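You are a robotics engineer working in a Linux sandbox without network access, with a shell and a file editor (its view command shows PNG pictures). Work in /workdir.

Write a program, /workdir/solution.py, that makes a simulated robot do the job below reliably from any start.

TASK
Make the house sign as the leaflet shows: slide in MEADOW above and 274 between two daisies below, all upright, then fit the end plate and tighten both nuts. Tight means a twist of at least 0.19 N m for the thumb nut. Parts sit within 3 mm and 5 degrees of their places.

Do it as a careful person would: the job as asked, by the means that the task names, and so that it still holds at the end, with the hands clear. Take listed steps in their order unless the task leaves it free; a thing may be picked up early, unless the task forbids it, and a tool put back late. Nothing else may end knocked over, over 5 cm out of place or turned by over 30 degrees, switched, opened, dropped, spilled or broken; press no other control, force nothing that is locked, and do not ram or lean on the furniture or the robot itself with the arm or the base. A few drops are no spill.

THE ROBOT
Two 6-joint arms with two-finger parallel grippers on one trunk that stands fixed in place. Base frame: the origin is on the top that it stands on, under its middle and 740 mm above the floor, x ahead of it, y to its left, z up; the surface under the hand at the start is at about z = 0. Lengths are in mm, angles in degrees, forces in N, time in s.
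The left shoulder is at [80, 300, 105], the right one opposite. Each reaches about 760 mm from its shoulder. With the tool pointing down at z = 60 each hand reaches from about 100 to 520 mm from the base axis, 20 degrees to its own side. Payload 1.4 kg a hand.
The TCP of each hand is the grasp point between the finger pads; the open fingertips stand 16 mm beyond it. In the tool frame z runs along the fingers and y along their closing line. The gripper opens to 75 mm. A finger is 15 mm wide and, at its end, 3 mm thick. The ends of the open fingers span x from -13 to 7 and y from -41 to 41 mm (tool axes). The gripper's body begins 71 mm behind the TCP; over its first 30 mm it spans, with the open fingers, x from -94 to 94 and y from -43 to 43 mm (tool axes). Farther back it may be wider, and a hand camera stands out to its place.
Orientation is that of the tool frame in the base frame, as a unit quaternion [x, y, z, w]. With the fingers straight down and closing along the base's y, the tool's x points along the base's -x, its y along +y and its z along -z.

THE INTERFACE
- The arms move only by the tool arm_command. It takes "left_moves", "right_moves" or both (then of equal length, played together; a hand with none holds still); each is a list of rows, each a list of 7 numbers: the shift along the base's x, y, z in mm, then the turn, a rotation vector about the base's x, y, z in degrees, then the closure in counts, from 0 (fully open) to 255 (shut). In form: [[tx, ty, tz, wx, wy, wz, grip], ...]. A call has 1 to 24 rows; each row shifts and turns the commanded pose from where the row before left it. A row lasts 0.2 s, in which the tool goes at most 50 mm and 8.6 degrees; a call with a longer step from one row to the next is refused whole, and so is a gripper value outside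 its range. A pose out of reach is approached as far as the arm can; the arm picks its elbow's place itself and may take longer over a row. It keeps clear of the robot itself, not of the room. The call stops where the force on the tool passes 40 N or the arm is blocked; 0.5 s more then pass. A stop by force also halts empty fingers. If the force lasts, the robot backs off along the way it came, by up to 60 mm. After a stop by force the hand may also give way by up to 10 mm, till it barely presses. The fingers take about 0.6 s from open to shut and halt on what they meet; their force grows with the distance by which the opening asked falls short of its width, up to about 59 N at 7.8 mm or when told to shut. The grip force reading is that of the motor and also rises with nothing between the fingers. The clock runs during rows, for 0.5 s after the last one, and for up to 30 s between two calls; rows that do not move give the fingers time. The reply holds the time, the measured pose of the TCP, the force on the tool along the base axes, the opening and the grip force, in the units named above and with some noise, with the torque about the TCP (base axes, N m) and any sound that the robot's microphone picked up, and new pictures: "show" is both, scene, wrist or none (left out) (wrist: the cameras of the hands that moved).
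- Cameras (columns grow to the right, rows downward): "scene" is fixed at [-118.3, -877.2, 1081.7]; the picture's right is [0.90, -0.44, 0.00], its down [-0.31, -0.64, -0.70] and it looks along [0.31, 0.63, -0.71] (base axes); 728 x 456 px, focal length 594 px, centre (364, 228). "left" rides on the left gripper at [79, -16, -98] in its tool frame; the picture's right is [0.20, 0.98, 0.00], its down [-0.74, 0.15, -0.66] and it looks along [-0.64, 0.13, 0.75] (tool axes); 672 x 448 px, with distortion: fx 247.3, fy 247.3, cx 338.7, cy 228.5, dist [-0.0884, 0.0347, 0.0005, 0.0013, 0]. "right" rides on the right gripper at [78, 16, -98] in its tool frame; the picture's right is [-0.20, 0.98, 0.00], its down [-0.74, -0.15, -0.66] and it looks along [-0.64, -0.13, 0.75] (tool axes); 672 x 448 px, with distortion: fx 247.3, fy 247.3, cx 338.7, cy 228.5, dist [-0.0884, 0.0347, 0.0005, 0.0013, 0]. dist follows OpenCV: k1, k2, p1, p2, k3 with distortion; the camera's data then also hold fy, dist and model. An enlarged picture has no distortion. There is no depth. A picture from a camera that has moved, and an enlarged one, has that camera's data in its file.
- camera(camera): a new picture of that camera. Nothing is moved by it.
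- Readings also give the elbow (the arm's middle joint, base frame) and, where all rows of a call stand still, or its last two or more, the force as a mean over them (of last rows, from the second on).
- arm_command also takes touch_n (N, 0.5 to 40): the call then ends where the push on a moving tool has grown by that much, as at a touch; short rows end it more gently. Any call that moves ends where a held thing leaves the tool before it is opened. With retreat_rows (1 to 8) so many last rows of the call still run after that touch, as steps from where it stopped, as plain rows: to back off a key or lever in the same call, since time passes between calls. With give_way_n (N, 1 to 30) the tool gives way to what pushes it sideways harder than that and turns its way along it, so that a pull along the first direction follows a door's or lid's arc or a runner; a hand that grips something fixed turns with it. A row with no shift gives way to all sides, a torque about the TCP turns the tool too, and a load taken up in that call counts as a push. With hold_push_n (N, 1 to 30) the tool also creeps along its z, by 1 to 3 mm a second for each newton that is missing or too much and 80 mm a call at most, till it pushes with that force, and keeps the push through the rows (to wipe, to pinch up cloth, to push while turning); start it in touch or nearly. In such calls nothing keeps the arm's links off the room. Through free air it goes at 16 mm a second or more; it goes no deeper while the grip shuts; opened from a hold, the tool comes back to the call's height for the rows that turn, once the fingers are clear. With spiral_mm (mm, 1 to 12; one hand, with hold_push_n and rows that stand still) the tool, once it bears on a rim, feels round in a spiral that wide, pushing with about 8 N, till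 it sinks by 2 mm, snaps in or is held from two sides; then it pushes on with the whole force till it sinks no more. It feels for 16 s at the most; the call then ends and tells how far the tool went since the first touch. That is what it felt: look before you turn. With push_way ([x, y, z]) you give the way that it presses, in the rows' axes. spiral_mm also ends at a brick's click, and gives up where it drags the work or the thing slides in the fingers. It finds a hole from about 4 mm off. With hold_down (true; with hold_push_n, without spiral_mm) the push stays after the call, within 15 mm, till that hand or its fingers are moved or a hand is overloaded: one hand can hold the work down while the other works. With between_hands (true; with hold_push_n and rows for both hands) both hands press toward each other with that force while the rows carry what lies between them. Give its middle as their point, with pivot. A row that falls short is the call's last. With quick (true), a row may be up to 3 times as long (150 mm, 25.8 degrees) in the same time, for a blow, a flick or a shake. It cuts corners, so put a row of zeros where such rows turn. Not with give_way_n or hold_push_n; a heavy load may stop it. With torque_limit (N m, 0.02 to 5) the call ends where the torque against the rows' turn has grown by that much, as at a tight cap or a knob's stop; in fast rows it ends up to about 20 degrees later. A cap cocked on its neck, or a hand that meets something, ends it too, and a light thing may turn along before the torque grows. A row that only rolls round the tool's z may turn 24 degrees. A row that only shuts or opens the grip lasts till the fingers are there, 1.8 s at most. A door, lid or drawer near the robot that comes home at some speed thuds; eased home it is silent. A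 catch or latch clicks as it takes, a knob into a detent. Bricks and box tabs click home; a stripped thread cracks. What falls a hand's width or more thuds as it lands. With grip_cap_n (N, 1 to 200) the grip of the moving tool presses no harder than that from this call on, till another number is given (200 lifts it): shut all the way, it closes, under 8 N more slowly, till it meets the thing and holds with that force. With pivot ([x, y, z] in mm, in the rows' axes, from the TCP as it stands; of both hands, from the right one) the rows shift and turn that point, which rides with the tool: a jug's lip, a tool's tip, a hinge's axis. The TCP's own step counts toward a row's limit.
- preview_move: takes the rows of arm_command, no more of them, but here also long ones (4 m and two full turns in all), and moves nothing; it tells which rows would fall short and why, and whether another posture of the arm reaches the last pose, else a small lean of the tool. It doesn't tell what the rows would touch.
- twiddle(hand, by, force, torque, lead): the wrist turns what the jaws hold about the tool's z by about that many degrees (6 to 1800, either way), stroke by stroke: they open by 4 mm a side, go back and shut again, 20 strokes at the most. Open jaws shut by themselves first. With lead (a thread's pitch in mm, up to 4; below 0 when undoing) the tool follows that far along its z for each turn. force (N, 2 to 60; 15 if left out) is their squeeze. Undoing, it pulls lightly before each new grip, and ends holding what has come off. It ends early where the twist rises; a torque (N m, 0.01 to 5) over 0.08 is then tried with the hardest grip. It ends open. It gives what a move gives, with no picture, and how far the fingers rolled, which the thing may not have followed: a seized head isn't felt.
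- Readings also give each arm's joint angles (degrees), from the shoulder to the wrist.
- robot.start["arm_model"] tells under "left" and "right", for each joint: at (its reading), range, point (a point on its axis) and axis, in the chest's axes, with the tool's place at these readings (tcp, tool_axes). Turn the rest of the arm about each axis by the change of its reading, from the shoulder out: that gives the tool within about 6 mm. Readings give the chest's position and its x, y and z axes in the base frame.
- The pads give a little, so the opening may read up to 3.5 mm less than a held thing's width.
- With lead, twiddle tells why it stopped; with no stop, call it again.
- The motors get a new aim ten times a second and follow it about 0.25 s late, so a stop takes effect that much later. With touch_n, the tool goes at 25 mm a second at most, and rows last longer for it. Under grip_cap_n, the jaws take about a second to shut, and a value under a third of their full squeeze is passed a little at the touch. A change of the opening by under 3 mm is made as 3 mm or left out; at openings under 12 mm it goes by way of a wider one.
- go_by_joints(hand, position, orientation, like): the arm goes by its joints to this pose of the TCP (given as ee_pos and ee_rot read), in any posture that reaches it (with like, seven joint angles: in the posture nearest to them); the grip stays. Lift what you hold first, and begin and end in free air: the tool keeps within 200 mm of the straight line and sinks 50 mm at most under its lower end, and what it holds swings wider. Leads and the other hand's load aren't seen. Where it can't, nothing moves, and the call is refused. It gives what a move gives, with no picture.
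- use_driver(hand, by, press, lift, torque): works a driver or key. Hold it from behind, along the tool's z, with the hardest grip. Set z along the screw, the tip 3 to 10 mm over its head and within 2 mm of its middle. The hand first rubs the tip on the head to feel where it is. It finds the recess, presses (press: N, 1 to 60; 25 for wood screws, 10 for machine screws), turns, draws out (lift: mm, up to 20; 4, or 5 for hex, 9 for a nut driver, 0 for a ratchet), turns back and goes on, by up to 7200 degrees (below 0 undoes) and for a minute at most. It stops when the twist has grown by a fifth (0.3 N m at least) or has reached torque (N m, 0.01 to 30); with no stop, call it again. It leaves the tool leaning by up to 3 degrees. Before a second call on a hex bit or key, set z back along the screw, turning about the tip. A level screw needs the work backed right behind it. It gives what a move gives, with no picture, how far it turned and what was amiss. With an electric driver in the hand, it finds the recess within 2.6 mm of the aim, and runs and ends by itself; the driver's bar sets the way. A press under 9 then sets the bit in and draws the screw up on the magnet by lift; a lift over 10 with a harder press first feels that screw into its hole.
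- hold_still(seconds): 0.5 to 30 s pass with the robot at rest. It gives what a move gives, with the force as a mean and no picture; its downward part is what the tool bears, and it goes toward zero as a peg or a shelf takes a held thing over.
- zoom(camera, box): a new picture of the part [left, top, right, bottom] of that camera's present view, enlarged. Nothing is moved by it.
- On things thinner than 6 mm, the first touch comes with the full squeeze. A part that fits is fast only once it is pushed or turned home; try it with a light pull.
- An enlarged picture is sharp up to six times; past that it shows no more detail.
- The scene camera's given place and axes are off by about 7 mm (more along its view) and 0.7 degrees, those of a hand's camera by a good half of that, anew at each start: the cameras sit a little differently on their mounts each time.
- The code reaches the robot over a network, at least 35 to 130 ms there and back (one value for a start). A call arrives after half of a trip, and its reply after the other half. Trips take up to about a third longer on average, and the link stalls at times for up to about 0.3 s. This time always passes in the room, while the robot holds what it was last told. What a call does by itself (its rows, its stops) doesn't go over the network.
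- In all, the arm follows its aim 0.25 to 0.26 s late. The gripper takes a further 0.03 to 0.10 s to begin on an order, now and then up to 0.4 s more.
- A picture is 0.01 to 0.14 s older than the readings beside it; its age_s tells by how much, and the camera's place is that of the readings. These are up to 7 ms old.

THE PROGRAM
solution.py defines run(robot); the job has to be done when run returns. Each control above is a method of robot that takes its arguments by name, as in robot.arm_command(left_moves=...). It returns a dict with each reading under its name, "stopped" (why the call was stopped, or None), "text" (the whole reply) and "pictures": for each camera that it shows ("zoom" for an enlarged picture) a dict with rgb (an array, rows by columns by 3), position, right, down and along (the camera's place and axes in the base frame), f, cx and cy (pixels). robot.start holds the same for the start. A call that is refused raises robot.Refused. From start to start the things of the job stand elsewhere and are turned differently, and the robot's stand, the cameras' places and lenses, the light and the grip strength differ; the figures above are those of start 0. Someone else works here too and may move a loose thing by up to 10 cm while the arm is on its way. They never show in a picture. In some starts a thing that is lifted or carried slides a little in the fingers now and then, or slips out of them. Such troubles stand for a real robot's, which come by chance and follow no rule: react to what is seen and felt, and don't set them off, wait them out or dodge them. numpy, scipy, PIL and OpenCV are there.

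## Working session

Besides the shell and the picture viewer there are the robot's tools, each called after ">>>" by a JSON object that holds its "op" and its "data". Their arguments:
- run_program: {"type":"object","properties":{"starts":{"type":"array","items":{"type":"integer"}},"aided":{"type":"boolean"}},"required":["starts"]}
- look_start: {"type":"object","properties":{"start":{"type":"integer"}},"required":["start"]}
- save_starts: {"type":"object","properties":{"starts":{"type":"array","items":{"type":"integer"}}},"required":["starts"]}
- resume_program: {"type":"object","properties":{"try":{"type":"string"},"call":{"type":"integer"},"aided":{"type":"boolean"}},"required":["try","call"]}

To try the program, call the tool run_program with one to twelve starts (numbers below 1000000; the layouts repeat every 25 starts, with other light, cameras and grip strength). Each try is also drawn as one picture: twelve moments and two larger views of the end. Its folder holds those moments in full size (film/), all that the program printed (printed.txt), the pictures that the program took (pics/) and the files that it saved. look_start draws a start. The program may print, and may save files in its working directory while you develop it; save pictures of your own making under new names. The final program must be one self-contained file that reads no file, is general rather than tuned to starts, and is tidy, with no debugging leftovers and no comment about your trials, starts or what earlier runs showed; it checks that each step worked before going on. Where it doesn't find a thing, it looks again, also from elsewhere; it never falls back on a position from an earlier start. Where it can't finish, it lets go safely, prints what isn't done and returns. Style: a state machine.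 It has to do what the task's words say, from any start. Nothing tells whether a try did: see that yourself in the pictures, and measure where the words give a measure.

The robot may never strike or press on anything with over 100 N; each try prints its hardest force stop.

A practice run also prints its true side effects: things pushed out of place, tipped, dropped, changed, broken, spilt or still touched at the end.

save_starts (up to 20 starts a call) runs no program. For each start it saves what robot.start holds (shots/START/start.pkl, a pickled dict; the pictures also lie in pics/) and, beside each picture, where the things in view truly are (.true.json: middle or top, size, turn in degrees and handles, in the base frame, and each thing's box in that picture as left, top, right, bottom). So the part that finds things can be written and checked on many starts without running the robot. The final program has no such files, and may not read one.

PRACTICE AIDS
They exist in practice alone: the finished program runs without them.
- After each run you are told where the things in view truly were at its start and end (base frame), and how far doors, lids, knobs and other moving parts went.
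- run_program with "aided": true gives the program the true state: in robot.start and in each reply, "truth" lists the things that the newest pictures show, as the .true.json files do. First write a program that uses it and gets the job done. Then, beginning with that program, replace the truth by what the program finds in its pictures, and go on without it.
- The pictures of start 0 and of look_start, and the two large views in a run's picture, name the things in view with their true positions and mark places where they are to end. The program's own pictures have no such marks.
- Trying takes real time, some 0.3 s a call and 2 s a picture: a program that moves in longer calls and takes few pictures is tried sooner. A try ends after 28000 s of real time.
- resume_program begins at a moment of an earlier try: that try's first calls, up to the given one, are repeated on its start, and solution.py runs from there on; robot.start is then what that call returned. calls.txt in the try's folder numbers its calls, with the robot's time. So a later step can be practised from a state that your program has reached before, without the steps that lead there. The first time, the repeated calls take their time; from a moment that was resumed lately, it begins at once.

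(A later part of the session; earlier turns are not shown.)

```bash
cd /workdir && cat src/c_shapes.py src/e_find.py
```

```text
# ---------------------------------------------------------------- shapes

# In the sign frame's own axes x runs toward its open end and y toward the upper row.
TILE_LENGTH, TILE_THICK, BEVEL, BAND_Y, WAVE_Y = 55.0, 8.0, 0.6, 21.2, -19.5
FLOOR, RAIL_TOP, LIP_TOP, STUD_TOP = 14.4, 17.7, 25.9, 38.0
CHANNEL_END, CHANNEL_Y = 105.2, 33.2
STUD_X, STUD_Y, STUD_RADIUS = 131.0, 67.4, 2.9
PLATE_THICK, NUT_RADIUS, NUT_BOSS, NUT_HEIGHT = 8.0, 12.25, 4.0, 13.0
LIPS, RAILS = ((-7.6, 7.6), (58.6, 74.1), (-74.1, -58.6)), ((-5, 5), (61.4, 74.1), (-74.1, -61.4))
NEAR_SIDE, ANY_SIDE, FAR_SIDE = 1, 0, -1


def segment(a, b, outward, step=4.0):
    """Edge samples as rows of point, tangent and outward direction."""
    a, b = np.array(a, float), np.array(b, float)
    count = max(2, int(length(b - a) / step))
    points = a + (np.arange(count)[:, None] + 0.5) / count * (b - a)
    return np.c_[points, np.tile(np.r_[(b - a) / length(b - a), outward], (count, 1))]


def rectangle(x0, x1, y0, y1, z, step=4.0):
    """Edge samples that run counterclockwise."""
    sides = (((x1, y0 + 1), (x1, y1 - 1), X), ((x1 - 1, y1), (x0 + 1, y1), Y),
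             ((x0, y1 - 1), (x0, y0 + 1), -X), ((x0 + 1, y0), (x1 - 1, y0), -Y))
    return np.vstack([segment((*a, z), (*b, z), outward, step) for a, b, outward in sides])


def circle(x, y, z, radius, count):
    spokes = turn(2, np.arange(count) * 360 / count)
    return np.c_[(x, y, z) + radius * spokes[:, :3, 0], spokes[:, :3, 1], spokes[:, :3, 0]]


def box(x0, x1, y0, y1, z0, z1):
    return [(x0, min(y0, y1), z0), (x1, max(y0, y1), z1)]


def corners(extent):
    return grid(*np.transpose(extent))


def hidden(eye, points, boxes):
    """Which points are hidden from the eye by one of the boxes."""
    ray = (eye - points)[:, None] + 1e-9
    a, b = (boxes[:, 0] + 0.15 - points[:, None]) / ray, (boxes[:, 1] - 0.15 - points[:, None]) / ray
    enter, leave = np.minimum(a, b).max(2), np.maximum(a, b).min(2)
    return ((leave > np.maximum(enter, 0)) & (enter < 1)).any(1)


class Shape:
    """Solid boxes, and groups of edges: (samples, the side on which they show, radius of their rounding)."""

    def __init__(self, boxes, groups, vertices=None):
        self.boxes, self.groups = np.array(boxes, float), groups
        self.vertices = corners(self.boxes[0]) if vertices is None else vertices
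        self.half = self.boxes[:, 1, :2].max(0)
        self.samples = np.vstack([group[0] for group in groups])
        self.sides, self.radii = np.repeat([group[1:] for group in groups], [len(group[0]) for group in groups], 0).T

    def edges(self, eye):
        """Edge samples that can be seen from a point of the shape's frame."""
        found, rounded = self.samples.copy(), self.radii > 0
        sight = (eye - found[:, :3]) / length(eye - found[:, :3])[:, None]
        shown = self.sides * (sight * found[:, 6:]).sum(1) >= 0.06 * np.abs(self.sides)
        grazed = np.cross(found[rounded, 3:6], sight[rounded])
        found[rounded, 6:] = grazed / length(grazed)[:, None]
        found[:, :3] += self.radii[:, None] * found[:, 6:]
        found = found[shown]
        return found if len(self.boxes) == 1 else found[~hidden(eye, found[:, :3], self.boxes)]

    def hull(self, margin=0.0):
        """Corners of the main body, widened in plan."""
        return self.vertices * (*(1 + margin / self.half), 1)

    def outline(self, eye):
        """The visible edges that have the bare table beyond them."""
        found = self.edges(eye)
        beyond = found[:, :3] + found[:, 6:]
        ground = eye + (beyond - eye) * (eye[2] / (eye[2] - beyond[:, 2]))[:, None]
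        return found[~hidden(eye, ground, self.boxes)]


def tile_shape(width):
    x, y = width / 2, TILE_LENGTH / 2
    face = rectangle(-x, x, -y, y, TILE_THICK - BEVEL, 1.5)
    band = segment((1 - x, BAND_Y, TILE_THICK), (x - 1, BAND_Y, TILE_THICK), Y, 2)
    return Shape([box(-x, x, -y, y, 0, TILE_THICK)], [(face, ANY_SIDE, 0), (band, ANY_SIDE, 0)])


def plate_shape():
    return Shape([box(-25, 25, -78, 78, 0, PLATE_THICK), box(-7, 7, -22, 22, 0, 20)],
                 [(rectangle(-25, 25, -78, 78, PLATE_THICK, 2.5), ANY_SIDE, 0),
                  (rectangle(-25, 25, -78, 78, 0, 2.5), NEAR_SIDE, 0),
                  *((circle(0, y, PLATE_THICK, 3.75, 12), ANY_SIDE, 0) for y in (-STUD_Y, STUD_Y))])


def nut_shape():
    r = NUT_RADIUS
    return Shape([box(-r, r, -r, r, 0, NUT_HEIGHT)],
                 [(circle(0, 0, NUT_HEIGHT, r, 60), ANY_SIDE, 0), (circle(0, 0, NUT_BOSS, r, 40), NEAR_SIDE, 0),
                  (circle(0, 0, NUT_HEIGHT, 3.3, 20), ANY_SIDE, 0)],
                 np.vstack([circle(0, 0, z, radius, 12)[:, :3] for z, radius in ((0, 8), (NUT_BOSS, r), (NUT_HEIGHT, r))]))


def upturned_nut_shape():
    r, shoulder = NUT_RADIUS, NUT_HEIGHT - NUT_BOSS
    return Shape([box(-r, r, -r, r, 0, shoulder), box(-6.5, 6.5, -6.5, 6.5, 0, NUT_HEIGHT)],
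                 [(circle(0, 0, shoulder, r, 60), ANY_SIDE, 0), (circle(0, 0, 0, r, 40), NEAR_SIDE, 0),
                  (circle(0, 0, NUT_HEIGHT, 8, 40), NEAR_SIDE, 0), (circle(0, 0, NUT_HEIGHT, 3.3, 20), ANY_SIDE, 0)])


NUT_BODIES = [np.vstack([circle(0, 0, z, radius, 24)[:, :3] for z in heights])
              for radius, heights in ((8, (0, NUT_BOSS)), (NUT_RADIUS, (NUT_BOSS, NUT_HEIGHT)))]
ON_RIM = shift(z=NUT_RADIUS) @ turn(1, -90) @ shift(z=-(NUT_BOSS + NUT_HEIGHT) / 2)


def stud_shape(x, y, foot):
    """A stud from the height `foot` up to its chamfer."""
    low, high = (x, y, foot + 2), (x, y, STUD_TOP - 2)
    flanks = np.vstack([segment(low, high, X, 0.8), segment(high, low, X, 0.8)])
    return Shape([box(x - 1.7, x + 1.7, y - 1.7, y + 1.7, 0, STUD_TOP - 1.5)],
                 [(flanks, ANY_SIDE, STUD_RADIUS), (circle(x, y, STUD_TOP - 1.2, STUD_RADIUS, 24), FAR_SIDE, 0)])


def frame_shape(closed):
    """The slab with its fixed plate, lips and studs, and with either the low rails or the end plate."""
    boxes = [box(-158.5, 158.5, -78.5, 78.5, 1.5, FLOOR - 1.2), box(-156, -106, -78, 78, 0, LIP_TOP),
             box(-138, -124, -22, 22, 0, 38)]
    groups = [(rectangle(-156, 156, -76, 76, FLOOR - 4), FAR_SIDE, 4), (rectangle(-156, 156, -76, 76, 4, 5), NEAR_SIDE, 4),
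              (rectangle(-156, -106, -78, 78, LIP_TOP), ANY_SIDE, 0)]
    for side, lip, rail in zip((0, 1, -1), LIPS, RAILS):
        top = rectangle(-106, CHANNEL_END, *lip, LIP_TOP, 3)
        outermost, end = top[:, 7] * side > 0, top[:, 6] > 0
        boxes += [box(-106, CHANNEL_END, *lip, 0, LIP_TOP), box(CHANNEL_END, 156, *rail, 0, RAIL_TOP - 1)]
        groups += [(top[~outermost & ~(end & closed)], ANY_SIDE, 0), (top[outermost], FAR_SIDE, 0)]
        if not closed:
            groups += [(rectangle(CHANNEL_END, 156.1, *rail, z, 2.5), shown, 0)
                       for z, shown in ((FLOOR, NEAR_SIDE), (RAIL_TOP - 0.9, FAR_SIDE))]
        if side:
            stud = stud_shape(STUD_X, side * STUD_Y, RAIL_TOP + closed * PLATE_THICK + 2)
            boxes += [*stud.boxes, box(-138, -124, side * 60, side * 75, 0, 31)]
            groups += stud.groups
    if closed:
        plate, place = plate_shape(), np.r_[STUD_X, 0, RAIL_TOP, [0] * 6]
        boxes += list(plate.boxes + place[:3])
        groups += [(plate.groups[0][0] + place, FAR_SIDE, 0)]
    return Shape(boxes, groups)


def finger_hull(side, gap):
    """Corners of one finger in the tool frame."""
    sections = ((TIP, -3, 6.5, 3), (0, -13, 7, 5.5), (-20, -28, 7, 12), (-40, -42, 8, 20), (-60, -60, 10, 27))
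    return np.array([(x, side * (gap / 2 + y), z) for z, back, front, thick in sections
                     for x in (back, front) for y in (0, thick)], float)


# Painted strokes on each tile: a width, then the points of a line.
GLYPHS = {
    "M": ((1.5, -11, 15.5, -10, -13.5), (3.5, -8, 15, -1.5, -9.5), (1.5, -1.5, -9.5, 7, 16), (4.5, 8.5, 14, 8.5, -12)),
    "E": ((5.5, -6, 14, -6, -11), (2, -11, 14.5, 8, 14.5, 8.5, 10), (2.5, -5, 1.5, 5, 1.5), (2, -11, -12, 9, -12, 10, -7)),
    "A": ((2, -9, -11, -11.5, -13, -1, 16), (5.5, 0.5, 13.5, 8.5, -11.5), (2, -6, -2, 5, -3)),
    "D": ((5.5, -7, 13, -7, -10.5), (2, -11, 14.5, 1, 14.5), (4, 3, 14, 8, 10, 9.5, 0.5, 8, -7, 4, -11), (1.5, -11, -12, 1, -12)),
    "O": ((5, -7.5, 11, -9.5, 7, -9.5, -4, -7.5, -8), (5, 6.5, 12, 9.5, 6, 9.5, -2, 7.5, -8),
          (2, -7, 13, -1, 14.5, 3, 14.5, 7, 13), (2, -7, -10, -1, -12.7, 1, -12.7, 7, -10)),
    "W": ((4.5, -10.5, 15, -5, -9.5), (1.8, -5.5, -12, 1.5, 12), (3.5, 1.5, 11, 5.5, -9), (1.8, 5.5, -12.5, 12, 16)),
    "2": ((2, -6.5, 10, -5, 14.5, 2, 14.5), (4.5, 2, 14, 5.3, 10, 4, 3.5, -6.5, -11), (4.5, -6, -11, 6.5, -11)),
    "7": ((4.5, -6, 13, 6, 14), (3.2, 6.5, 12, -3, -12)),
    "4": ((5.5, 4, 13, 4, -11), (2, 4, 16, -8.5, -5), (4, -8, -5.5, 7, -5.5)),
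    "5": ((4, -5, 13.5, 6, 13.5), (2, -6, 14.5, -6, 3), (4.3, -2, 3.3, 3, 2.5, 5.5, -2, 5.5, -7, 3.5, -10.5), (2, 3, -12, -7, -11.5)),
    "daisy": ((25, 0, 1.7, 0, 1.7),),
}
WIDTHS = {label: 35.0 if label in "MEADOW" else 42.0 for label in GLYPHS}
SHAPES = {"frame": frame_shape(False), "closed frame": frame_shape(True), "plate": plate_shape(), "nut": nut_shape(),
          "upturned nut": upturned_nut_shape(), "stud": stud_shape(0, 0, RAIL_TOP + PLATE_THICK + 1),
          **{label: tile_shape(width) for label, width in WIDTHS.items()}}


# ---------------------------------------------------------------- finding things in a picture

# How far a pose may differ from the expected one, along and about the thing's own axes.
ROUGH, LEVEL, NEAR, ASKEW = (10, 10, 25, 3, 3, 8), (10, 10, 8, 1.5, 1.5, 5), (8, 8, 4, 1, 1, 8), (8, 8, 10, 15, 15, 8)
STEADY, IN_CHANNEL = (5, 5, 2, 0.4, 0.4, 2), (8, 1.5, 0.5, 0.5, 0.5, 3)
ON_STUD, ON_STUDS, LYING_FLAT = (1, 1, 5, 1, 1, 1), (1, 1, 5, 3, 8, 1), (0.5, 0.5, 2, 0.5, 2, 0.3)

BLUE, YELLOW, RED = (-0.9, -1.05), (-0.45, 1.2), (-0.65, 1.0)
FINGER_OUTLINES = {
    -1: ([(6.6, 3.4, 12.4), (6.6, 4.5, 6.1), (6.6, 5.9, -1.5), (6.6, 7.2, -10.1), (6.6, 11.4, -21.1), (6.6, 17, -34.3)],
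         [(5, 0.7, 16.1), (0.2, 1, 17.7), (-8.2, 1.8, 22.2), (-12.7, 1.8, 18.4), (-19, 2, 13), (-28, 2.4, 5.3)],
         [(6.4, 2.9, 14.4), (6.4, 2, 14.8)]),
    1: ([(6.6, 1.7, 13.2), (6.6, 2.7, 7.8), (6.6, 3.9, 1.2), (6.6, 5, -6.6), (6.6, 7.8, -16.1), (6.6, 13, -27.9)],
        [(5, -1, 14.6), (0.2, -0.8, 15.4), (-8.2, 1.1, 18.8), (-12.7, 1.4, 14.6), (-19, 1.6, 8.8), (-28, 2.5, 0.6)],
        [(6.5, -0.1, 14.4), (6.4, 1.2, 14.8)])}


def painted_face(label):
    """Brightness and warmth of a tile's face, at 2 cells a mm about its middle (rows along x)."""
    face = np.zeros((161, 161, 2), np.float32)
    face[:, round(80 + 2 * BAND_Y):], face[:, :round(80 + 2 * WAVE_Y)] = YELLOW, BLUE
    for width, *points in GLYPHS.get(label, ()):
        cells = np.round(80 + 2 * np.reshape(points, (-1, 2))[:, ::-1]).astype(np.int32)
        cv2.polylines(face, [cells], False, RED if label == "daisy" else BLUE, round(2 * width - 1))
    if label == "daisy":
        cv2.circle(face, (83, 80), 8, YELLOW, -1)
    return cv2.GaussianBlur(face, (0, 0), 2)


def unit(patches):
    """Patches (..., samples, channels) as zero-mean unit vectors, for correlation."""
    centred = (patches - patches.mean(-2, keepdims=True)).reshape(patches.shape[:-2] + (-1,))
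    return centred / (length(centred)[..., None] + 1e-6)


FACE_POINTS = grid(np.arange(-15, 15.1, 1.5), np.arange(-25.5, 25.6, 1.5), [TILE_THICK])
ON_GLYPH = np.abs(FACE_POINTS[:, 1] - 1.5) < 17
FACES = np.array([painted_face(label)[tuple((80 + 2 * FACE_POINTS[:, :2]).astype(int).T)] for label in GLYPHS])


class Plan:
    """Colours on a level grid (rows along x), and where they are seen."""

    def __init__(self, colour, seen, xs, ys):
        self.colour, self.seen, self.xs, self.ys = colour, seen, xs, ys
        self.cell = xs[1] - xs[0]
        self.layers = np.dstack([colour[..., 0] * seen, colour[..., 1] * seen, seen]).astype(np.float32)

    def without(self, mask):
        return Plan(self.colour, self.seen & ~mask, self.xs, self.ys)

    def mean(self, pattern, reach, yaw):
        """Mean brightness and warmth, and the share that is seen, under a pattern of a thing's own x and y."""
        steps = self.cell * np.arange(-(reach // self.cell) - 1, reach // self.cell + 2)
        x, y = np.meshgrid(steps, steps, indexing="ij")
        cosine, sine = np.cos(np.radians(yaw)), np.sin(np.radians(yaw))
        kernel = pattern(cosine * x + sine * y, cosine * y - sine * x).astype(np.float32)
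        bright, warm, count = cv2.split(cv2.filter2D(self.layers, -1, kernel, borderType=cv2.BORDER_CONSTANT))
        return bright / np.maximum(count, 0.5), warm / np.maximum(count, 0.5), count / kernel.sum()

    def peaks(self, scores, yaws, least, spacing, most):
        """Poses of the highest local maxima of scores (yaw, x, y)."""
        scores = np.array(scores, np.float32)
        best, size = scores.max(0), int(spacing / self.cell) * 2 + 1
        found = np.argwhere((best == cv2.dilate(best, np.ones((size, size)))) & (best > least))
        found = sorted(found, key=lambda cell: -best[tuple(cell)])[:most]
        return [flat(self.xs[i], self.ys[j], yaws[scores[:, i, j].argmax()]) for i, j in found]

    def spot(self, label):
        """Likely places of a kind of thing."""
        return self.spot_tiles() if label in WIDTHS else self.spot_nuts() if label == "nut" else self.spot_slabs(label)

    def spot_tiles(self):
        """Tiles have a yellow band, a white middle and a blue wave."""
        scores = {}
        for yaw in range(0, 180, 15):
            top, middle, bottom = (self.mean(lambda x, y: (np.abs(x) < 16.5) & (np.abs(y - at) < half), 32, yaw)
                                   for at, half in ((24, 3.3), (0, 20), (-24, 3.3)))
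            for heading, band, wave in ((yaw, top, bottom), (yaw + 180, bottom, top)):
                least = np.minimum.reduce([band[1] - middle[1] + 0.2, middle[1] - wave[1], 1.5 * (middle[0] - wave[0])])
                scores[heading] = (least + 0.15 * (band[1] - wave[1])) * (np.minimum(top[2], bottom[2]) > 0.5)
        return self.peaks(list(scores.values()), list(scores), 0.22, 12, 24)

    def spot_nuts(self):
        """Nuts are discs that are warmer in colour than all around them."""
        _, warm, share = self.mean(lambda x, y: np.hypot(x, y) < 10.5, 11, 0)
        around = [self.mean(lambda x, y: np.hypot(x - 22, y) < 5.5, 27, yaw)[1] for yaw in range(0, 360, 60)]
        return self.peaks([(warm - np.sort(around, 0)[-2]) * (share > 0.7)], [0], 0.12, 14, 24)

    def spot_slabs(self, label):
        """The frame and the plate are rectangles that are colder in colour than their surroundings, the plate all along."""
        (a, b), yaws, scores = SHAPES[label].half, np.arange(0, 180, 5), []
        middles, half = np.linspace(-b, b, 11 if label == "plate" else 3, retstep=True)
        for yaw in yaws:
            def warmth(pattern):
                return self.mean(pattern, np.hypot(a, b) + 15, yaw)[1:]
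            parts = np.array([warmth(lambda x, y: (np.abs(x) < a) & (np.abs(y - at) < half)) for at in middles[1::2]])
            inside, share = np.where(parts[:, 1] > 0.2, parts[:, 0], -1).max(0), parts[:, 1].mean(0)
            sides = [warmth(lambda x, y: (np.abs(k * x - a - 8) < 6) & (np.abs(y) < b))[0] for k in (1, -1)]
            sides += [warmth(lambda x, y: (np.abs(k * y - b - 8) < 6) & (np.abs(x) < a))[0] for k in (1, -1)]
            scores.append((np.sort(sides, 0)[:3].mean(0) - inside) * (share > 0.6))
        places = self.peaks(scores, yaws, 0.08, 30, 10)
        return places if label == "plate" else places + [place @ turn(2, 180) for place in places]


def window(view, middle, reach, cell, height):
    """The plan at a height around a place, cut down to what the view shows of it; None if nothing.

    Its warmth counts from that of the wood."""
    xs, ys = (middle[k] + np.arange(-reach, reach + 0.1, cell) for k in range(2))
    colour, seen = view.plan(inv(view.camera) @ shift(z=height), xs, ys)
    seen &= np.hypot(xs[:, None] - view.camera[0, 3], ys - view.camera[1, 3]) < 2.4 * view.camera[2, 3]
    if seen.sum() * cell ** 2 < 1000:
        return None
    colour[..., 1] -= np.percentile(colour[seen, 1], 75)
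    rows, columns = (slice(k.min(), k.max() + 2) for k in np.nonzero(seen))
    return Plan(colour[rows, columns], seen[rows, columns], xs[rows], ys[columns])


def match_face(view, places, labels):
    """Correlation of the picture with tile faces at several places: of the whole, and of the glyph."""
    uv = view.pixels(apply(places, FACE_POINTS))
    patches = view.sample(view.blurred(0.7 * view.scale(places[0])), uv)[..., :2]
    seen = view.shows(uv).mean(0) > 0.7
    if seen.mean() < 0.5:
        return np.zeros((2, len(places), len(labels)))
    faces = FACES[[list(GLYPHS).index(label) for label in labels]]
    return np.array([unit(patches[:, part]) @ unit(faces[:, part]).T for part in (seen, seen & ON_GLYPH)])


def edge_stages(view, shape, place, *reaches):
    """Fitting stages that search so many mm, but two pixels at least."""
    return [(shape.edges, max(2.0, round(reach * view.scale(place))), None) for reach in reaches]


def fit_tile(view, expected, spread):
    """The tile near a place in the camera's frame, with the label that its face shows."""
    labels, place, ray = list(GLYPHS), expected, expected[:3, 3] + TILE_THICK * expected[:3, 2]
    for step, least in ((1.5, 0.4), (1, 0.5), (0.4, 0.55)):
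        nudges = step * grid((-3, 0, 3), (-3, 0, 3), (-7, 0, 7), (-0.045, 0, 0.045))
        places = shift(*(nudges[:, 3:] * ray).T) @ place @ flat(*nudges[:, :3].T)
        whole = match_face(view, places, labels)[0]
        at, which = np.unravel_index(whole.argmax(), whole.shape)
        place = places[at]
        if whole.max() < least:
            return None
    fit = view.fit(expected, edge_stages(view, SHAPES[labels[which]], place, 2, 1.5, 1, 1), spread, place)
    whole, glyph = match_face(view, fit.in_camera[None], labels)[:, 0]
    second, first = np.argsort(glyph)[-2:]
    sure = whole[first] > 0.7 and glyph[first] > max(0.6, glyph[second] + 0.1) and fit.share > 0.7
    return fit.named(labels[first], sure and WIDTHS[labels[first]] == WIDTHS[labels[which]])


def fit_nut(view, place, spread, shape=SHAPES["nut"]):
    """A nut: first its rim against all that is less warm, then all its edges."""
    def rim(eye):
        edges = shape.edges(eye)
        far_side = ((eye - edges[:, :3]) * edges[:, 6:]).sum(1) < 0
        return edges[(length(edges[:, :2]) > 10) & (far_side | (edges[:, 2] <= NUT_BOSS))]
    stages = [(rim, max(2.0, round(reach * view.scale(place))), -WARMTH) for reach in (6, 3, 2)]
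    return view.fit(place, stages + edge_stages(view, shape, place, 1.2, 0.8), (*spread[:5], 0.01))


def fit_loose_nut(view, place, spread):
    """A nut with its dark hole, or one that lies upside down if that fits clearly better."""
    fit = fit_nut(view, place, spread)
    if 0.7 < fit.share < 0.92:
        other = fit_nut(view, fit.in_camera @ shift(z=NUT_BOSS), spread, SHAPES["upturned nut"])
        if other.share > max(fit.share + 0.05, 0.88):
            return other.named("upturned nut", other.count > 70 and tilt_of(other.pose) < 10)
    rings = np.array([circle(0, 0, NUT_HEIGHT, radius, 12)[:, :3] for radius in (1.2, 7.5)])
    hole, top = np.median(view.sample(view.colour, view.pixels(apply(fit.in_camera, rings)))[..., 0], 1)
    return fit.named("nut", fit.share > 0.7 and fit.count > 50 and top - hole > 0.12)


def fit_standing_nut(view, place):
    """A nut that stands on its rim, told from a flat one by its silhouette; the pose has x toward its boss."""
    middle, up = place[:3, 3] + 10 * place[:3, 2], place[:3, 2]
    across, steps = pose(Rotation.align_vectors([middle], [Z])[0].as_matrix(), middle), np.arange(-32, 32.1, 0.5)
    colour, seen = view.plan(across, steps, steps)

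    def likeness(T):
        outline = np.zeros((81, 81), np.float32)
        for body in NUT_BODIES:
            cv2.fillConvexPoly(outline, cv2.convexHull(np.int32(320 + 16 * apply(inv(across) @ T, body)[:, 1::-1])), 1, shift=3)
        return cv2.matchTemplate(colour @ BRASSINESS, cv2.GaussianBlur(outline, (0, 0), 1.5), cv2.TM_CCOEFF_NORMED)
    places = place @ turn(2, np.arange(0, 360, 15))
    scores = np.array([likeness(T @ ON_RIM) for T in places])
    which, *cell = np.unravel_index(scores.argmax(), scores.shape)
    ray, reverse = apply(across, [(*(np.array(cell) / 2 - 12), 0)])[0], scores[which - len(places) // 2]
    fit = Fit(view.eye, shift(*ray * (middle @ up) / (ray @ up) - middle) @ places[which], share=scores.max())
    clear = fit.share > max(0.9, likeness(place).max() + 0.08, reverse.max() + 0.015)
    return fit.named("standing nut", clear and seen[24:-24, 24:-24].mean() > 0.95)


def fit_stud(view, place):
    """The stud whose axis is near the z axis of a place; only its place in plan is free."""
    edges = SHAPES["stud"].edges
    stages = [(edges, max(2.0, round(reach * view.scale(place))), -WARMTH) for reach in (2.5, 1.5)]
    fit = view.fit(place, stages + [(edges, 2.0, None)], (2, 2, 0.01, 0.01, 0.01, 0.01))
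    return fit.named("stud", fit.share > 0.7)


def fit_slab(view, label, place, spread, thorough=False):
    """The frame or the plate: first its outline against the wood, then all its edges, if need be from other starts."""
    shape, scale = SHAPES[label], view.scale(place)
    reaches = [round(reach * scale) for reach in 1.5 * spread[0] / np.array([1, 2, 4]) if reach > max(2, 2.5 / scale)]
    stages = edge_stages(view, shape, place, 2, 1.5, 1, 0.7)
    fit = view.fit(place, [(shape.outline, reach, WARMTH) for reach in reaches] + stages, spread)
    for reach in (10, 8)[:1 + thorough]:
        if fit.merit < 0.94 and (fit.share > 0.45 or thorough):
            for start in itertools.chain([place], view.likely_places(shape, fit.in_camera if fit.share > 0.5 else place, reach)):
                fit = max(fit, view.fit(place, stages, spread, start), key=lambda fit: fit.merit)
                if fit.merit > 0.94:
                    break
    return fit.named(label, fit.share > 0.7 and fit.count > 110)


def fit_plate(view, place, spread):
    """The end plate, whose face is of one colour."""
    fit = fit_slab(view, "plate", place, spread)
    if fit:
        uv = view.pixels(apply(fit.in_camera, grid((-19, -12, 12, 19), np.linspace(-58, 58, 13), [PLATE_THICK])))[None]
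        warmth = view.sample(view.blurred(view.scale(place)), uv)[view.shows(uv), 1]
        return fit.named("plate", len(warmth) > 10 and np.ptp(np.percentile(warmth, (10, 90))) < 0.22)


def fit_thing(view, label, T, spread):
    """The fit of a thing that is expected near the pose T; None if the view does not bear it out."""
    place = inv(view.camera) @ T
    if "frame" in label:
        return fit_slab(view, label, place, spread)
    return {"plate": fit_plate, "nut": fit_loose_nut}.get(label, fit_tile)(view, place, spread)


def fit_outline(view, label, place, spread):
    """The fit of a thing whose identity is known."""
    if label == "nut":
        return fit_nut(view, place, spread)
    return view.fit(place, edge_stages(view, SHAPES[label], place, 4, 2, 1, 0.7), spread)


def fit_known(view, label, T, spread):
    """The fit of a thing that should be at the pose T; its edges will do where glare hides the rest."""
    fit = fit_thing(view, label, T, spread)
    if fit:
        return fit if fit.label == label else None
    fit = fit_outline(view, label, inv(view.camera) @ T, spread)
    return fit.named(label, fit.share > 0.8 and fit.count > 40)


def fit_in_channel(view, label, T):
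    """A tile under the lips, at the pose T or left behind on its way there; its face shows where."""
    places = inv(view.camera) @ T @ shift(np.arange(-12, 61, 1.5))
    likeness = match_face(view, places, [label])[0, :, 0]
    if likeness.max() < 0.75:
        return fit_known(view, label, T, IN_CHANNEL)
    place = places[likeness.argmax()]
    fit = view.fit(place, edge_stages(view, SHAPES[label], place, 2, 1.5, 1, 1), IN_CHANNEL)
    return fit.named(label, fit.count > 20 and apart(fit.in_camera, place) < 3)


def fit_held(view, label, hold, mount):
    """A thing between the fingers, which may have slid and pitched along their faces; None if it is not seen."""
    def slid(nudges):
        x, z, pitch = nudges.T
        return inv(mount) @ shift(x, 0, z + TIP - 4) @ turn(1, pitch) @ shift(z=4 - TIP) @ inv(hold)
    closing = np.abs(hold[:3, 1]) > 0.7
    spread = (3, 3, 3, 3, 3) if label == "nut" else np.r_[np.where(closing, 0.8, 5), np.where(closing, 6, 0.8)]
    if label in WIDTHS:
        nudge = np.zeros(3)
        for step in (1, 0.33):
            nudges = nudge + step * grid(range(-12, 13, 3), range(-3, 10, 3), range(-24, 25, 8))
            likeness = match_face(view, slid(nudges), [label])[0, :, 0] - 0.003 * length(nudges / (1, 1, 2))
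            nudge = nudges[likeness.argmax()]
        if likeness.max() > 0.6:
            stages = edge_stages(view, SHAPES[label], slid(nudge), 1.5, 1, 0.7)
            fits = [view.fit(slid(nudge), stages, spread, slid(start)) for start in (nudge, nudge + 1.5 * X, nudge - 1.5 * X, 0 * X)]
            fit = max(fits, key=lambda fit: fit.share - 0.01 * length((fit.in_camera - slid(0 * X))[:3, 3]))
            return fit.named(label, fit.share > 0.6)
    best = Fit(None, None)
    for nudge in sorted(grid((0, -2, 2, -4, 4, -7, 7, -11, 11), (0, 6), (0, -12, 12, -24, 24)), key=length):
        best = max(best, fit_outline(view, label, slid(nudge), spread), key=lambda fit: fit.share * fit.count)
        if best.share > 0.9:
            break
    return best.named(label, best.share > 0.65)


def find(view, label, middle, reach, spread, base=0.0):
    """Fits of the things of a kind that lie at the height `base` around a place."""
    top, cell = (9, 2.0) if label == "nut" else (8, 3.0)
    plan = window(view, middle, reach, cell, base + top)
    places = [shift(z=base) @ place for place in (plan.spot(label) if plan else [])]
    fits, kept = [fit_thing(view, label, place, spread) for place in places], []
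    if label == "nut" and not base:
        fits += [fit_standing_nut(view, inv(view.camera) @ place) for place in places]
    for fit in sorted(filter(None, fits), key=lambda fit: -fit.count):
        if all(length(fit.in_camera[:3, 3] - other.in_camera[:3, 3]) > 20 for other in kept):
            kept.append(fit)
    return kept


def find_mount(view, side):
    """Pose of a hand camera in its tool frame, from the outline of the open fingers; None if unclear."""
    edges = []
    for finger, lines in FINGER_OUTLINES.items():
        for line, outward, step in zip(lines, (finger * Y, -finger * Y, Z), (1.2, 1.2, 0.23)):
            points = (np.array(line) + OPEN / 2 * Y) * (1, finger, 1)
            edges += [segment(a, b, outward, step) for a, b in zip(points, points[1:])]
    edges, expected = np.vstack(edges) * np.tile((1, side, 1), 3), inv(nominal_mount(side))
    nudges = grid(range(-10, 11), range(-9, 10), range(-10, 11, 2)) @ expected[:3, :3]
    normals = 2 * view.edge_normals(expected, edges[::3])[1]
    uv = view.pixels(apply(expected, edges[::3, :3] + nudges[:, None]))
    brightness = cv2.GaussianBlur(view.colour[..., 0], (0, 0), 1)
    contrast = np.clip(view.sample(brightness, uv + normals) - view.sample(brightness, uv - normals), -0.3, 0.5)
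    fit = view.fit(expected, [(lambda eye: edges, reach, BRIGHTNESS) for reach in (4, 3, 2, 2)],
                   (10, 10, 10, 0.3, 0.3, 0.3), start=expected @ shift(*nudges[contrast.mean(1).argmax()]))
    return inv(fit.in_camera) if fit.share > 0.8 else None


def hide_hand(view, mount, gap):
    for side in (1, -1):
        hull = finger_hull(side, gap)
        view.hide(apply(inv(mount), (hull[:, None] + grid((-1.5, 1.5), (-2, 2), (1,))).reshape(-1, 3)))
    view.hide(apply(inv(mount), corners(box(-90, 14, -60, 60, -100, -58))))
```

View /tmp/m.jpg

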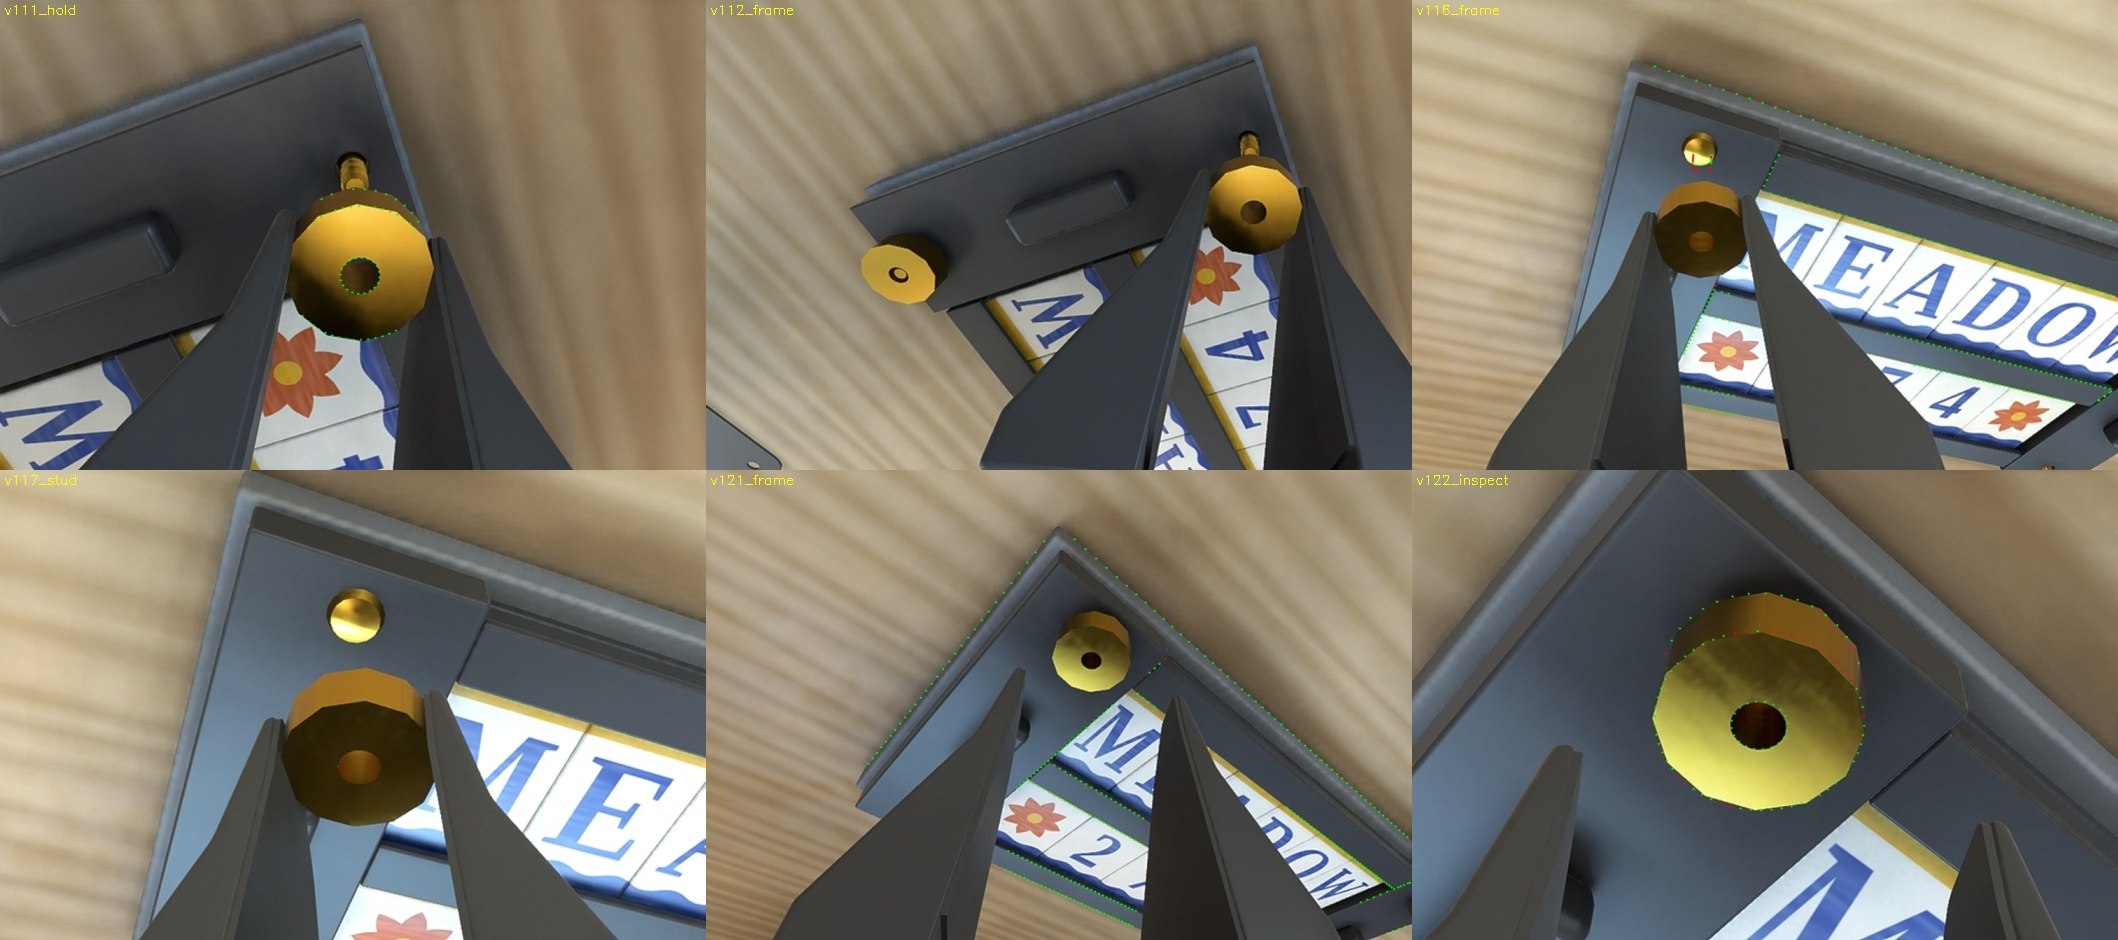

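```bash
cd /workdir/dev && cat cp.py && cat reg.py | head -60 && cat ../src/d_view.py | sed -n 1,178p
```

```text
"""cp.py RUN LIMIT CALL... : replay a run with its own solution; checkpoints at choose() on these calls; dump fit/find inputs"""
import sys,os,pickle,json; sys.path.insert(0,'/workdir/dev')
import numpy as np, harness, types
run=sys.argv[1]; d=f'/tmp/rp_{run}'; os.makedirs(d,exist_ok=True); os.chdir(d)
m=types.ModuleType('rp'); sys.modules['rp']=m; exec(open(f'/workdir/runs/{run}/solution.py').read(),m.__dict__)
m.DEV={'state':os.environ['STATE']} if 'STATE' in os.environ else {}; save=m._save; m._save=lambda s:None; m.note=lambda *a:None; out=[]; R=harness.Replay(run)
if 'STATE' in os.environ: R.calls=[None]*int(os.environ['STATE'].split('_')[-1][:-4])+R.calls
LIMIT=int(sys.argv[2]); AT=[int(a) for a in sys.argv[3:]]
def wrap(name):
    f=getattr(m,name)
    def g(view,*a,**k):
        r=f(view,*a,**k); caller=sys._getframe(1).f_code.co_name
        if caller in ('measure_frame','set_nut','inspect','measure_hold','approach','look_around'):
            out.append(dict(fn=name,caller=caller,call=R.count,pic=dict(rgb=view.rgb,f=view.focal[0],cx=view.centre[0]+.5,cy=view.centre[1]+.5),free=np.packbits(view.free),camera=view.camera,args=a,kw=k,res=None if name=='find' else r and (r.in_camera,r.share,r.count)))
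        if R.count>LIMIT: raise SystemExit('limit')
        return r
    setattr(m,name,g)
for n in ('fit_slab','fit_stud','fit_known','fit_held','find'): wrap(n)
tio=m.World.take_in_others
def take_in_others(self,views,labels):
    if self.room and len(labels)==1:
        pickle.dump(dict(views=[dict(pic=dict(rgb=v.rgb,f=v.focal[0],fy=v.focal[1],cx=v.centre[0]+.5,cy=v.centre[1]+.5,dist=v.distortion),free=np.packbits(v.free),camera=v.camera) for v in views],bare=self.plain_wood,covered=self.covered(3)),open(f'/workdir/tmp/overview_{run}.pkl','wb'))
    return tio(self,views,labels)
m.World.take_in_others=take_in_others
ch=m.Job.choose
def choose(self):
    if R.count in AT: save(self)
    return ch(self)
m.Job.choose=choose
try: m.run(R)
except SystemExit as e: print(e)
pickle.dump(out,open(f'/workdir/tmp/reg/{run}.pkl','wb')); print(run,len(out),os.listdir(d))
import sys,pickle,glob; sys.path.insert(0,'/workdir/dev')
from sol import *
import sol
np.set_printoptions(precision=1,suppress=True,linewidth=200)
class Eye:
    def __init__(s,T): s.T=T
    def camera(s): return s.T
def cases(fn=None,caller=None,runs='*'):
    for f in sorted(glob.glob(f'/workdir/tmp/reg/{runs}.pkl')):
        for c in pickle.load(open(f,'rb')):
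            if fn in (None,c['fn']) and caller in (None,c['caller']):
                c['run']=f.split('/')[-1][:-4]; yield c
def view_of(c):
    v=View(c['pic'],Eye(c['camera'])); v.free=np.unpackbits(c['free'])[:v.free.size].reshape(v.free.shape); v.rgb=c['pic']['rgb']; return v
def draw(v,fits,scale=1.2):
    im=cv2.resize(v.rgb[:,:,::-1],None,fx=scale,fy=scale,interpolation=cv2.INTER_CUBIC)
    for f in fits:
        if f and f.detail:
            for p,g in zip(v.pixels(apply(f.in_camera,f.detail[0][:,:3])),f.detail[2]): cv2.circle(im,tuple(int(x) for x in ((p+.5)*scale-.5)*8),7,(0,255,0) if g else (0,0,255),-1,cv2.LINE_AA,3)
    return im
def sheet(ims,cols=2,name='/workdir/tmp/m.png'):
    ims=ims+[ims[0]*0]*(-len(ims)%cols); cv2.imwrite(name,np.vstack([np.hstack(ims[i:i+cols]) for i in range(0,len(ims),cols)]))


# ---------------------------------------------------------------- pictures

WARMTH = np.array([0, 1, 0], np.float32)
BRIGHTNESS = np.array([1, 0, 0], np.float32)
BRASSINESS = np.array([0, 0.5, 1], np.float32)


class View:
    """One picture with its camera; `free` marks the pixels that are not masked."""

    def __init__(self, picture, eye):
        self.rgb, self.eye = np.asarray(picture["rgb"]), eye
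        self.focal = np.array([picture["f"], picture.get("fy", picture["f"])])
        self.centre = np.array([picture["cx"], picture["cy"]]) - 0.5
        self.distortion = np.array(picture.get("dist", [0] * 5), float)
        self.size = np.array(self.rgb.shape[1::-1])
        self.free = np.ones(self.rgb.shape[:2], np.uint8)

    @property
    @functools.lru_cache(maxsize=3)
    def plain(self):
        return np.float32(self.rgb) / np.float32(1.7 * self.rgb.mean())

    @property
    @functools.lru_cache(maxsize=3)
    def colour(self):
        """Log brightness, warmth (red over blue) and greenness."""
        return cv2.transform(np.log(np.float32(self.rgb) + 12), np.array([[2, 2, 2], [6, 0, -6], [-3, 6, -3]]) / 6)

    @functools.lru_cache(maxsize=8)
    def smoothed(self, level):
        return cv2.GaussianBlur(self.colour, (0, 0), np.exp(level / 2.5))

    @property
    def camera(self):
        return self.eye.camera()

    def scale(self, place):
        """Pixels a mm at a place in the camera's frame."""
        return self.focal[0] / length(place[:3, 3])

    def blurred(self, pixels):
        return self.smoothed(round(2.5 * np.log(max(pixels, 0.4))))

    def pixels(self, points):
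        """Pixels of points given in the camera's frame."""
        depth = np.maximum(points[..., 2], 1e-3)
        x, y = points[..., 0] / depth, points[..., 1] / depth
        r = np.minimum(x * x + y * y, 4)
        k1, k2, p1, p2, k3 = self.distortion
        gain = 1 + r * (k1 + r * (k2 + r * k3))
        return np.stack([x * gain + 2 * p1 * x * y + p2 * (r + 2 * x * x),
                         y * gain + p1 * (r + 2 * y * y) + 2 * p2 * x * y], -1) * self.focal + self.centre

    @staticmethod
    def sample(image, uv, method=cv2.INTER_LINEAR, border=cv2.BORDER_REPLICATE):
        places = np.clip(uv, -10, 4000).astype(np.float32).reshape(uv.shape[0], -1, 2)
        return cv2.remap(image, places, None, method, borderMode=border).reshape(uv.shape[:-1] + image.shape[2:])

    def shows(self, uv):
        return self.sample(self.free, uv, cv2.INTER_NEAREST, cv2.BORDER_CONSTANT) > 0

    def hide(self, points):
        """Mask the hull of points given in the camera's frame."""
        points = points[points[:, 2] > 5]
        if len(points) > 2:
            hull = cv2.convexHull(np.clip(self.pixels(points), -9000, 9000).astype(np.int32))
            cv2.fillConvexPoly(self.free, hull, 0)

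    def without(self, hulls):
        """The same view with some hulls masked, which are given in the base frame."""
        view = copy.copy(self)
        view.free = self.free.copy()
        for points in hulls:
            view.hide(apply(inv(self.camera), points))
        return view

    def plan(self, in_camera, xs, ys):
        """Colours on a grid in the plane z = 0 of a frame (rows along x), and where they are seen."""
        points = in_camera[:3, 3] + xs[:, None, None] * in_camera[:3, 0] + ys[None, :, None] * in_camera[:3, 1]
        uv = self.pixels(points)
        coarse = self.focal[0] * (xs[1] - xs[0]) / max(np.median(length(points)), 50)
        return self.sample(self.blurred(0.4 * coarse), uv), self.shows(uv) & (points[..., 2] > 10)

    def edge_normals(self, in_camera, edges):
        points = apply(in_camera, edges[:, :3])
        uv = self.pixels(points)
        along, outward = (self.pixels(points + 0.2 * edges[:, k:k + 3] @ in_camera[:3, :3].T) - uv for k in (3, 6))
        normals = along[:, ::-1] * (-1, 1) / (length(along)[:, None] + 1e-9)
        return uv, normals * np.where((outward * normals).sum(1) < 0, -1, 1)[:, None]

    def nearest_edges(self, uv, normals, reach, rising):
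        """Offset and strength of the likeliest edge along each normal.

        `rising` names the colour that grows outward; with None any contrast counts."""
        steps = np.arange(-reach - 1.5, reach + 1.6, 0.5)
        across = np.array([-1.5, 0, 1.5])[:, None] * (normals[:, ::-1] * (-1, 1))[:, None, None]
        places = (uv[:, None] + steps[:, None] * normals[:, None])[:, :, None] + across
        profile = self.sample(self.plain if rising is None else self.colour, places).mean(2)
        slope = profile[:, 3:] - profile[:, :-3]
        slope = length(slope) if rising is None else slope @ rising
        seen = self.shows(places[:, :, 1])
        seen, steps = seen[:, 5:] & seen[:, :-5], steps[2:-3] + 0.25
        before, here, after = slope[:, :-2], slope[:, 1:-1], slope[:, 2:]
        merit = np.sqrt(np.maximum(here, 0)) * np.exp(-(steps / reach) ** 2) * ((here >= after) & (here > before) & seen)
        at = np.arange(len(uv)), merit.argmax(1)
        vertex = 0.25 * (after[at] - before[at]) / np.maximum(2 * here[at] - before[at] - after[at], 1e-6)
        found = merit[at] > 0
        return np.where(found, steps[at[1]] + vertex, 0), np.where(found, here[at], 0)

    def likely_places(self, shape, place, reach):
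        """Shifts of a place at which a shape's edges have the most contrast across them, best first."""
        edges = shape.edges(inv(place)[:3, 3])
        edges = edges[self.shows(self.pixels(apply(place, edges[:, :3]))[None])[0]] if len(edges) else edges
        if len(edges) < 15:
            return
        edges, step = edges[::len(edges) // 150 + 1], max(1.5 / self.scale(place), 1.2)
        nudges = grid(*[np.arange(-reach, reach, step)] * 2, range(-6, 7, 2))
        across = self.edge_normals(place, edges)[1] * max(1, 0.6 * step * self.scale(place))
        uv, image = self.pixels(apply(place, edges[:, :3] + nudges[:, None])), cv2.GaussianBlur(self.plain, (0, 0), 1)
        contrast = length(self.sample(image, uv + across) - self.sample(image, uv - across))
        merit = (np.minimum(contrast, 0.08) * self.shows(uv)).mean(1)
        for _ in range(4):
            best = nudges[merit.argmax()]
            merit[length(nudges - best) < 3] = 0
            yield place @ shift(*best)

    def fit(self, expected, stages, spread, start=None):
        """Pose of a shape in the camera's frame, from its edges.

        Each stage is (edges seen from a point, reach in pixels, rising colour); `spread` tells how far
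        the pose may differ from the expected one along and about each of its own axes."""
        T, prior = expected if start is None else start, np.diag(1 / np.square(spread, dtype=float))
        for edges_from, reach, rising in stages:
            edges = edges_from(inv(T)[:3, 3])
            uv, normals = self.edge_normals(T, edges) if len(edges) else (np.zeros((1, 2)) - 9, None)
            seen = self.shows(uv[:, None])[:, 0]
            if seen.sum() < 15:
                return Fit(self.eye, T)
            edges, uv, normals = edges[seen], uv[seen], normals[seen]
            offsets, strength = self.nearest_edges(uv, normals, reach, rising)
            goals = uv + offsets[:, None] * normals
            for scale in np.maximum(reach / np.array([1, 2, 4, 4]), 0.5):
                points = apply(T, edges[:, :3])
                uv = self.pixels(points)
                errors = ((goals - uv) * normals).sum(1)
                slopes = np.stack([((self.pixels(points + 0.1 * T[:3, k]) - uv) * normals).sum(1) * 10
                                   for k in range(3)], 1)
                J = np.c_[slopes, np.radians(np.cross(edges[:, :3], slopes))]
                weights = np.clip((strength - 0.02) / 0.08, 0, 1) / (2 * scale * (1 + (errors / scale) ** 2)) ** 2
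                information = J.T @ (J * weights[:, None])
                pull = J.T @ (weights * errors) - prior @ untwist(inv(expected) @ T)
                T = T @ twist(np.linalg.solve(information + prior, pull))
        good = (np.abs(errors) < 1 + 0.2 * self.focal[0] / T[2, 3]) & (strength > 0.04)
        Fit.latest = edges, errors, good  # dev
        offset = untwist(inv(expected) @ T)
        return Fit(self.eye, T, information, good.mean(), good.sum(), offset @ prior @ offset)


class Fit:
    """A measured pose in a camera's frame, with the share and number of edge samples that bear it out.

    Its merit is that share, less some for the surprise of finding the thing there."""

    def __init__(self, eye, in_camera, information=None, share=0.0, count=0, surprise=0.0):
        self.eye, self.in_camera, self.information, self.label = eye, in_camera, information, None
        self.share, self.count, self.merit = share, count, share - 0.01 * surprise
        self.detail = Fit.latest if count else None  # dev

    @property
    def pose(self):
        return self.eye.camera() @ self.in_camera

    def named(self, label, sound):
        self.label = label
        return self if sound else None
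```

```bash
cd /workdir/dev && time python cp.py 044_start128 775 690 2>&1 | tail -5
```

```text
limit
044_start128 88 ['log.txt', 'state_690.pkl']
real	2m27.678s
user	2m48.111s
sys	0m0.942s
```

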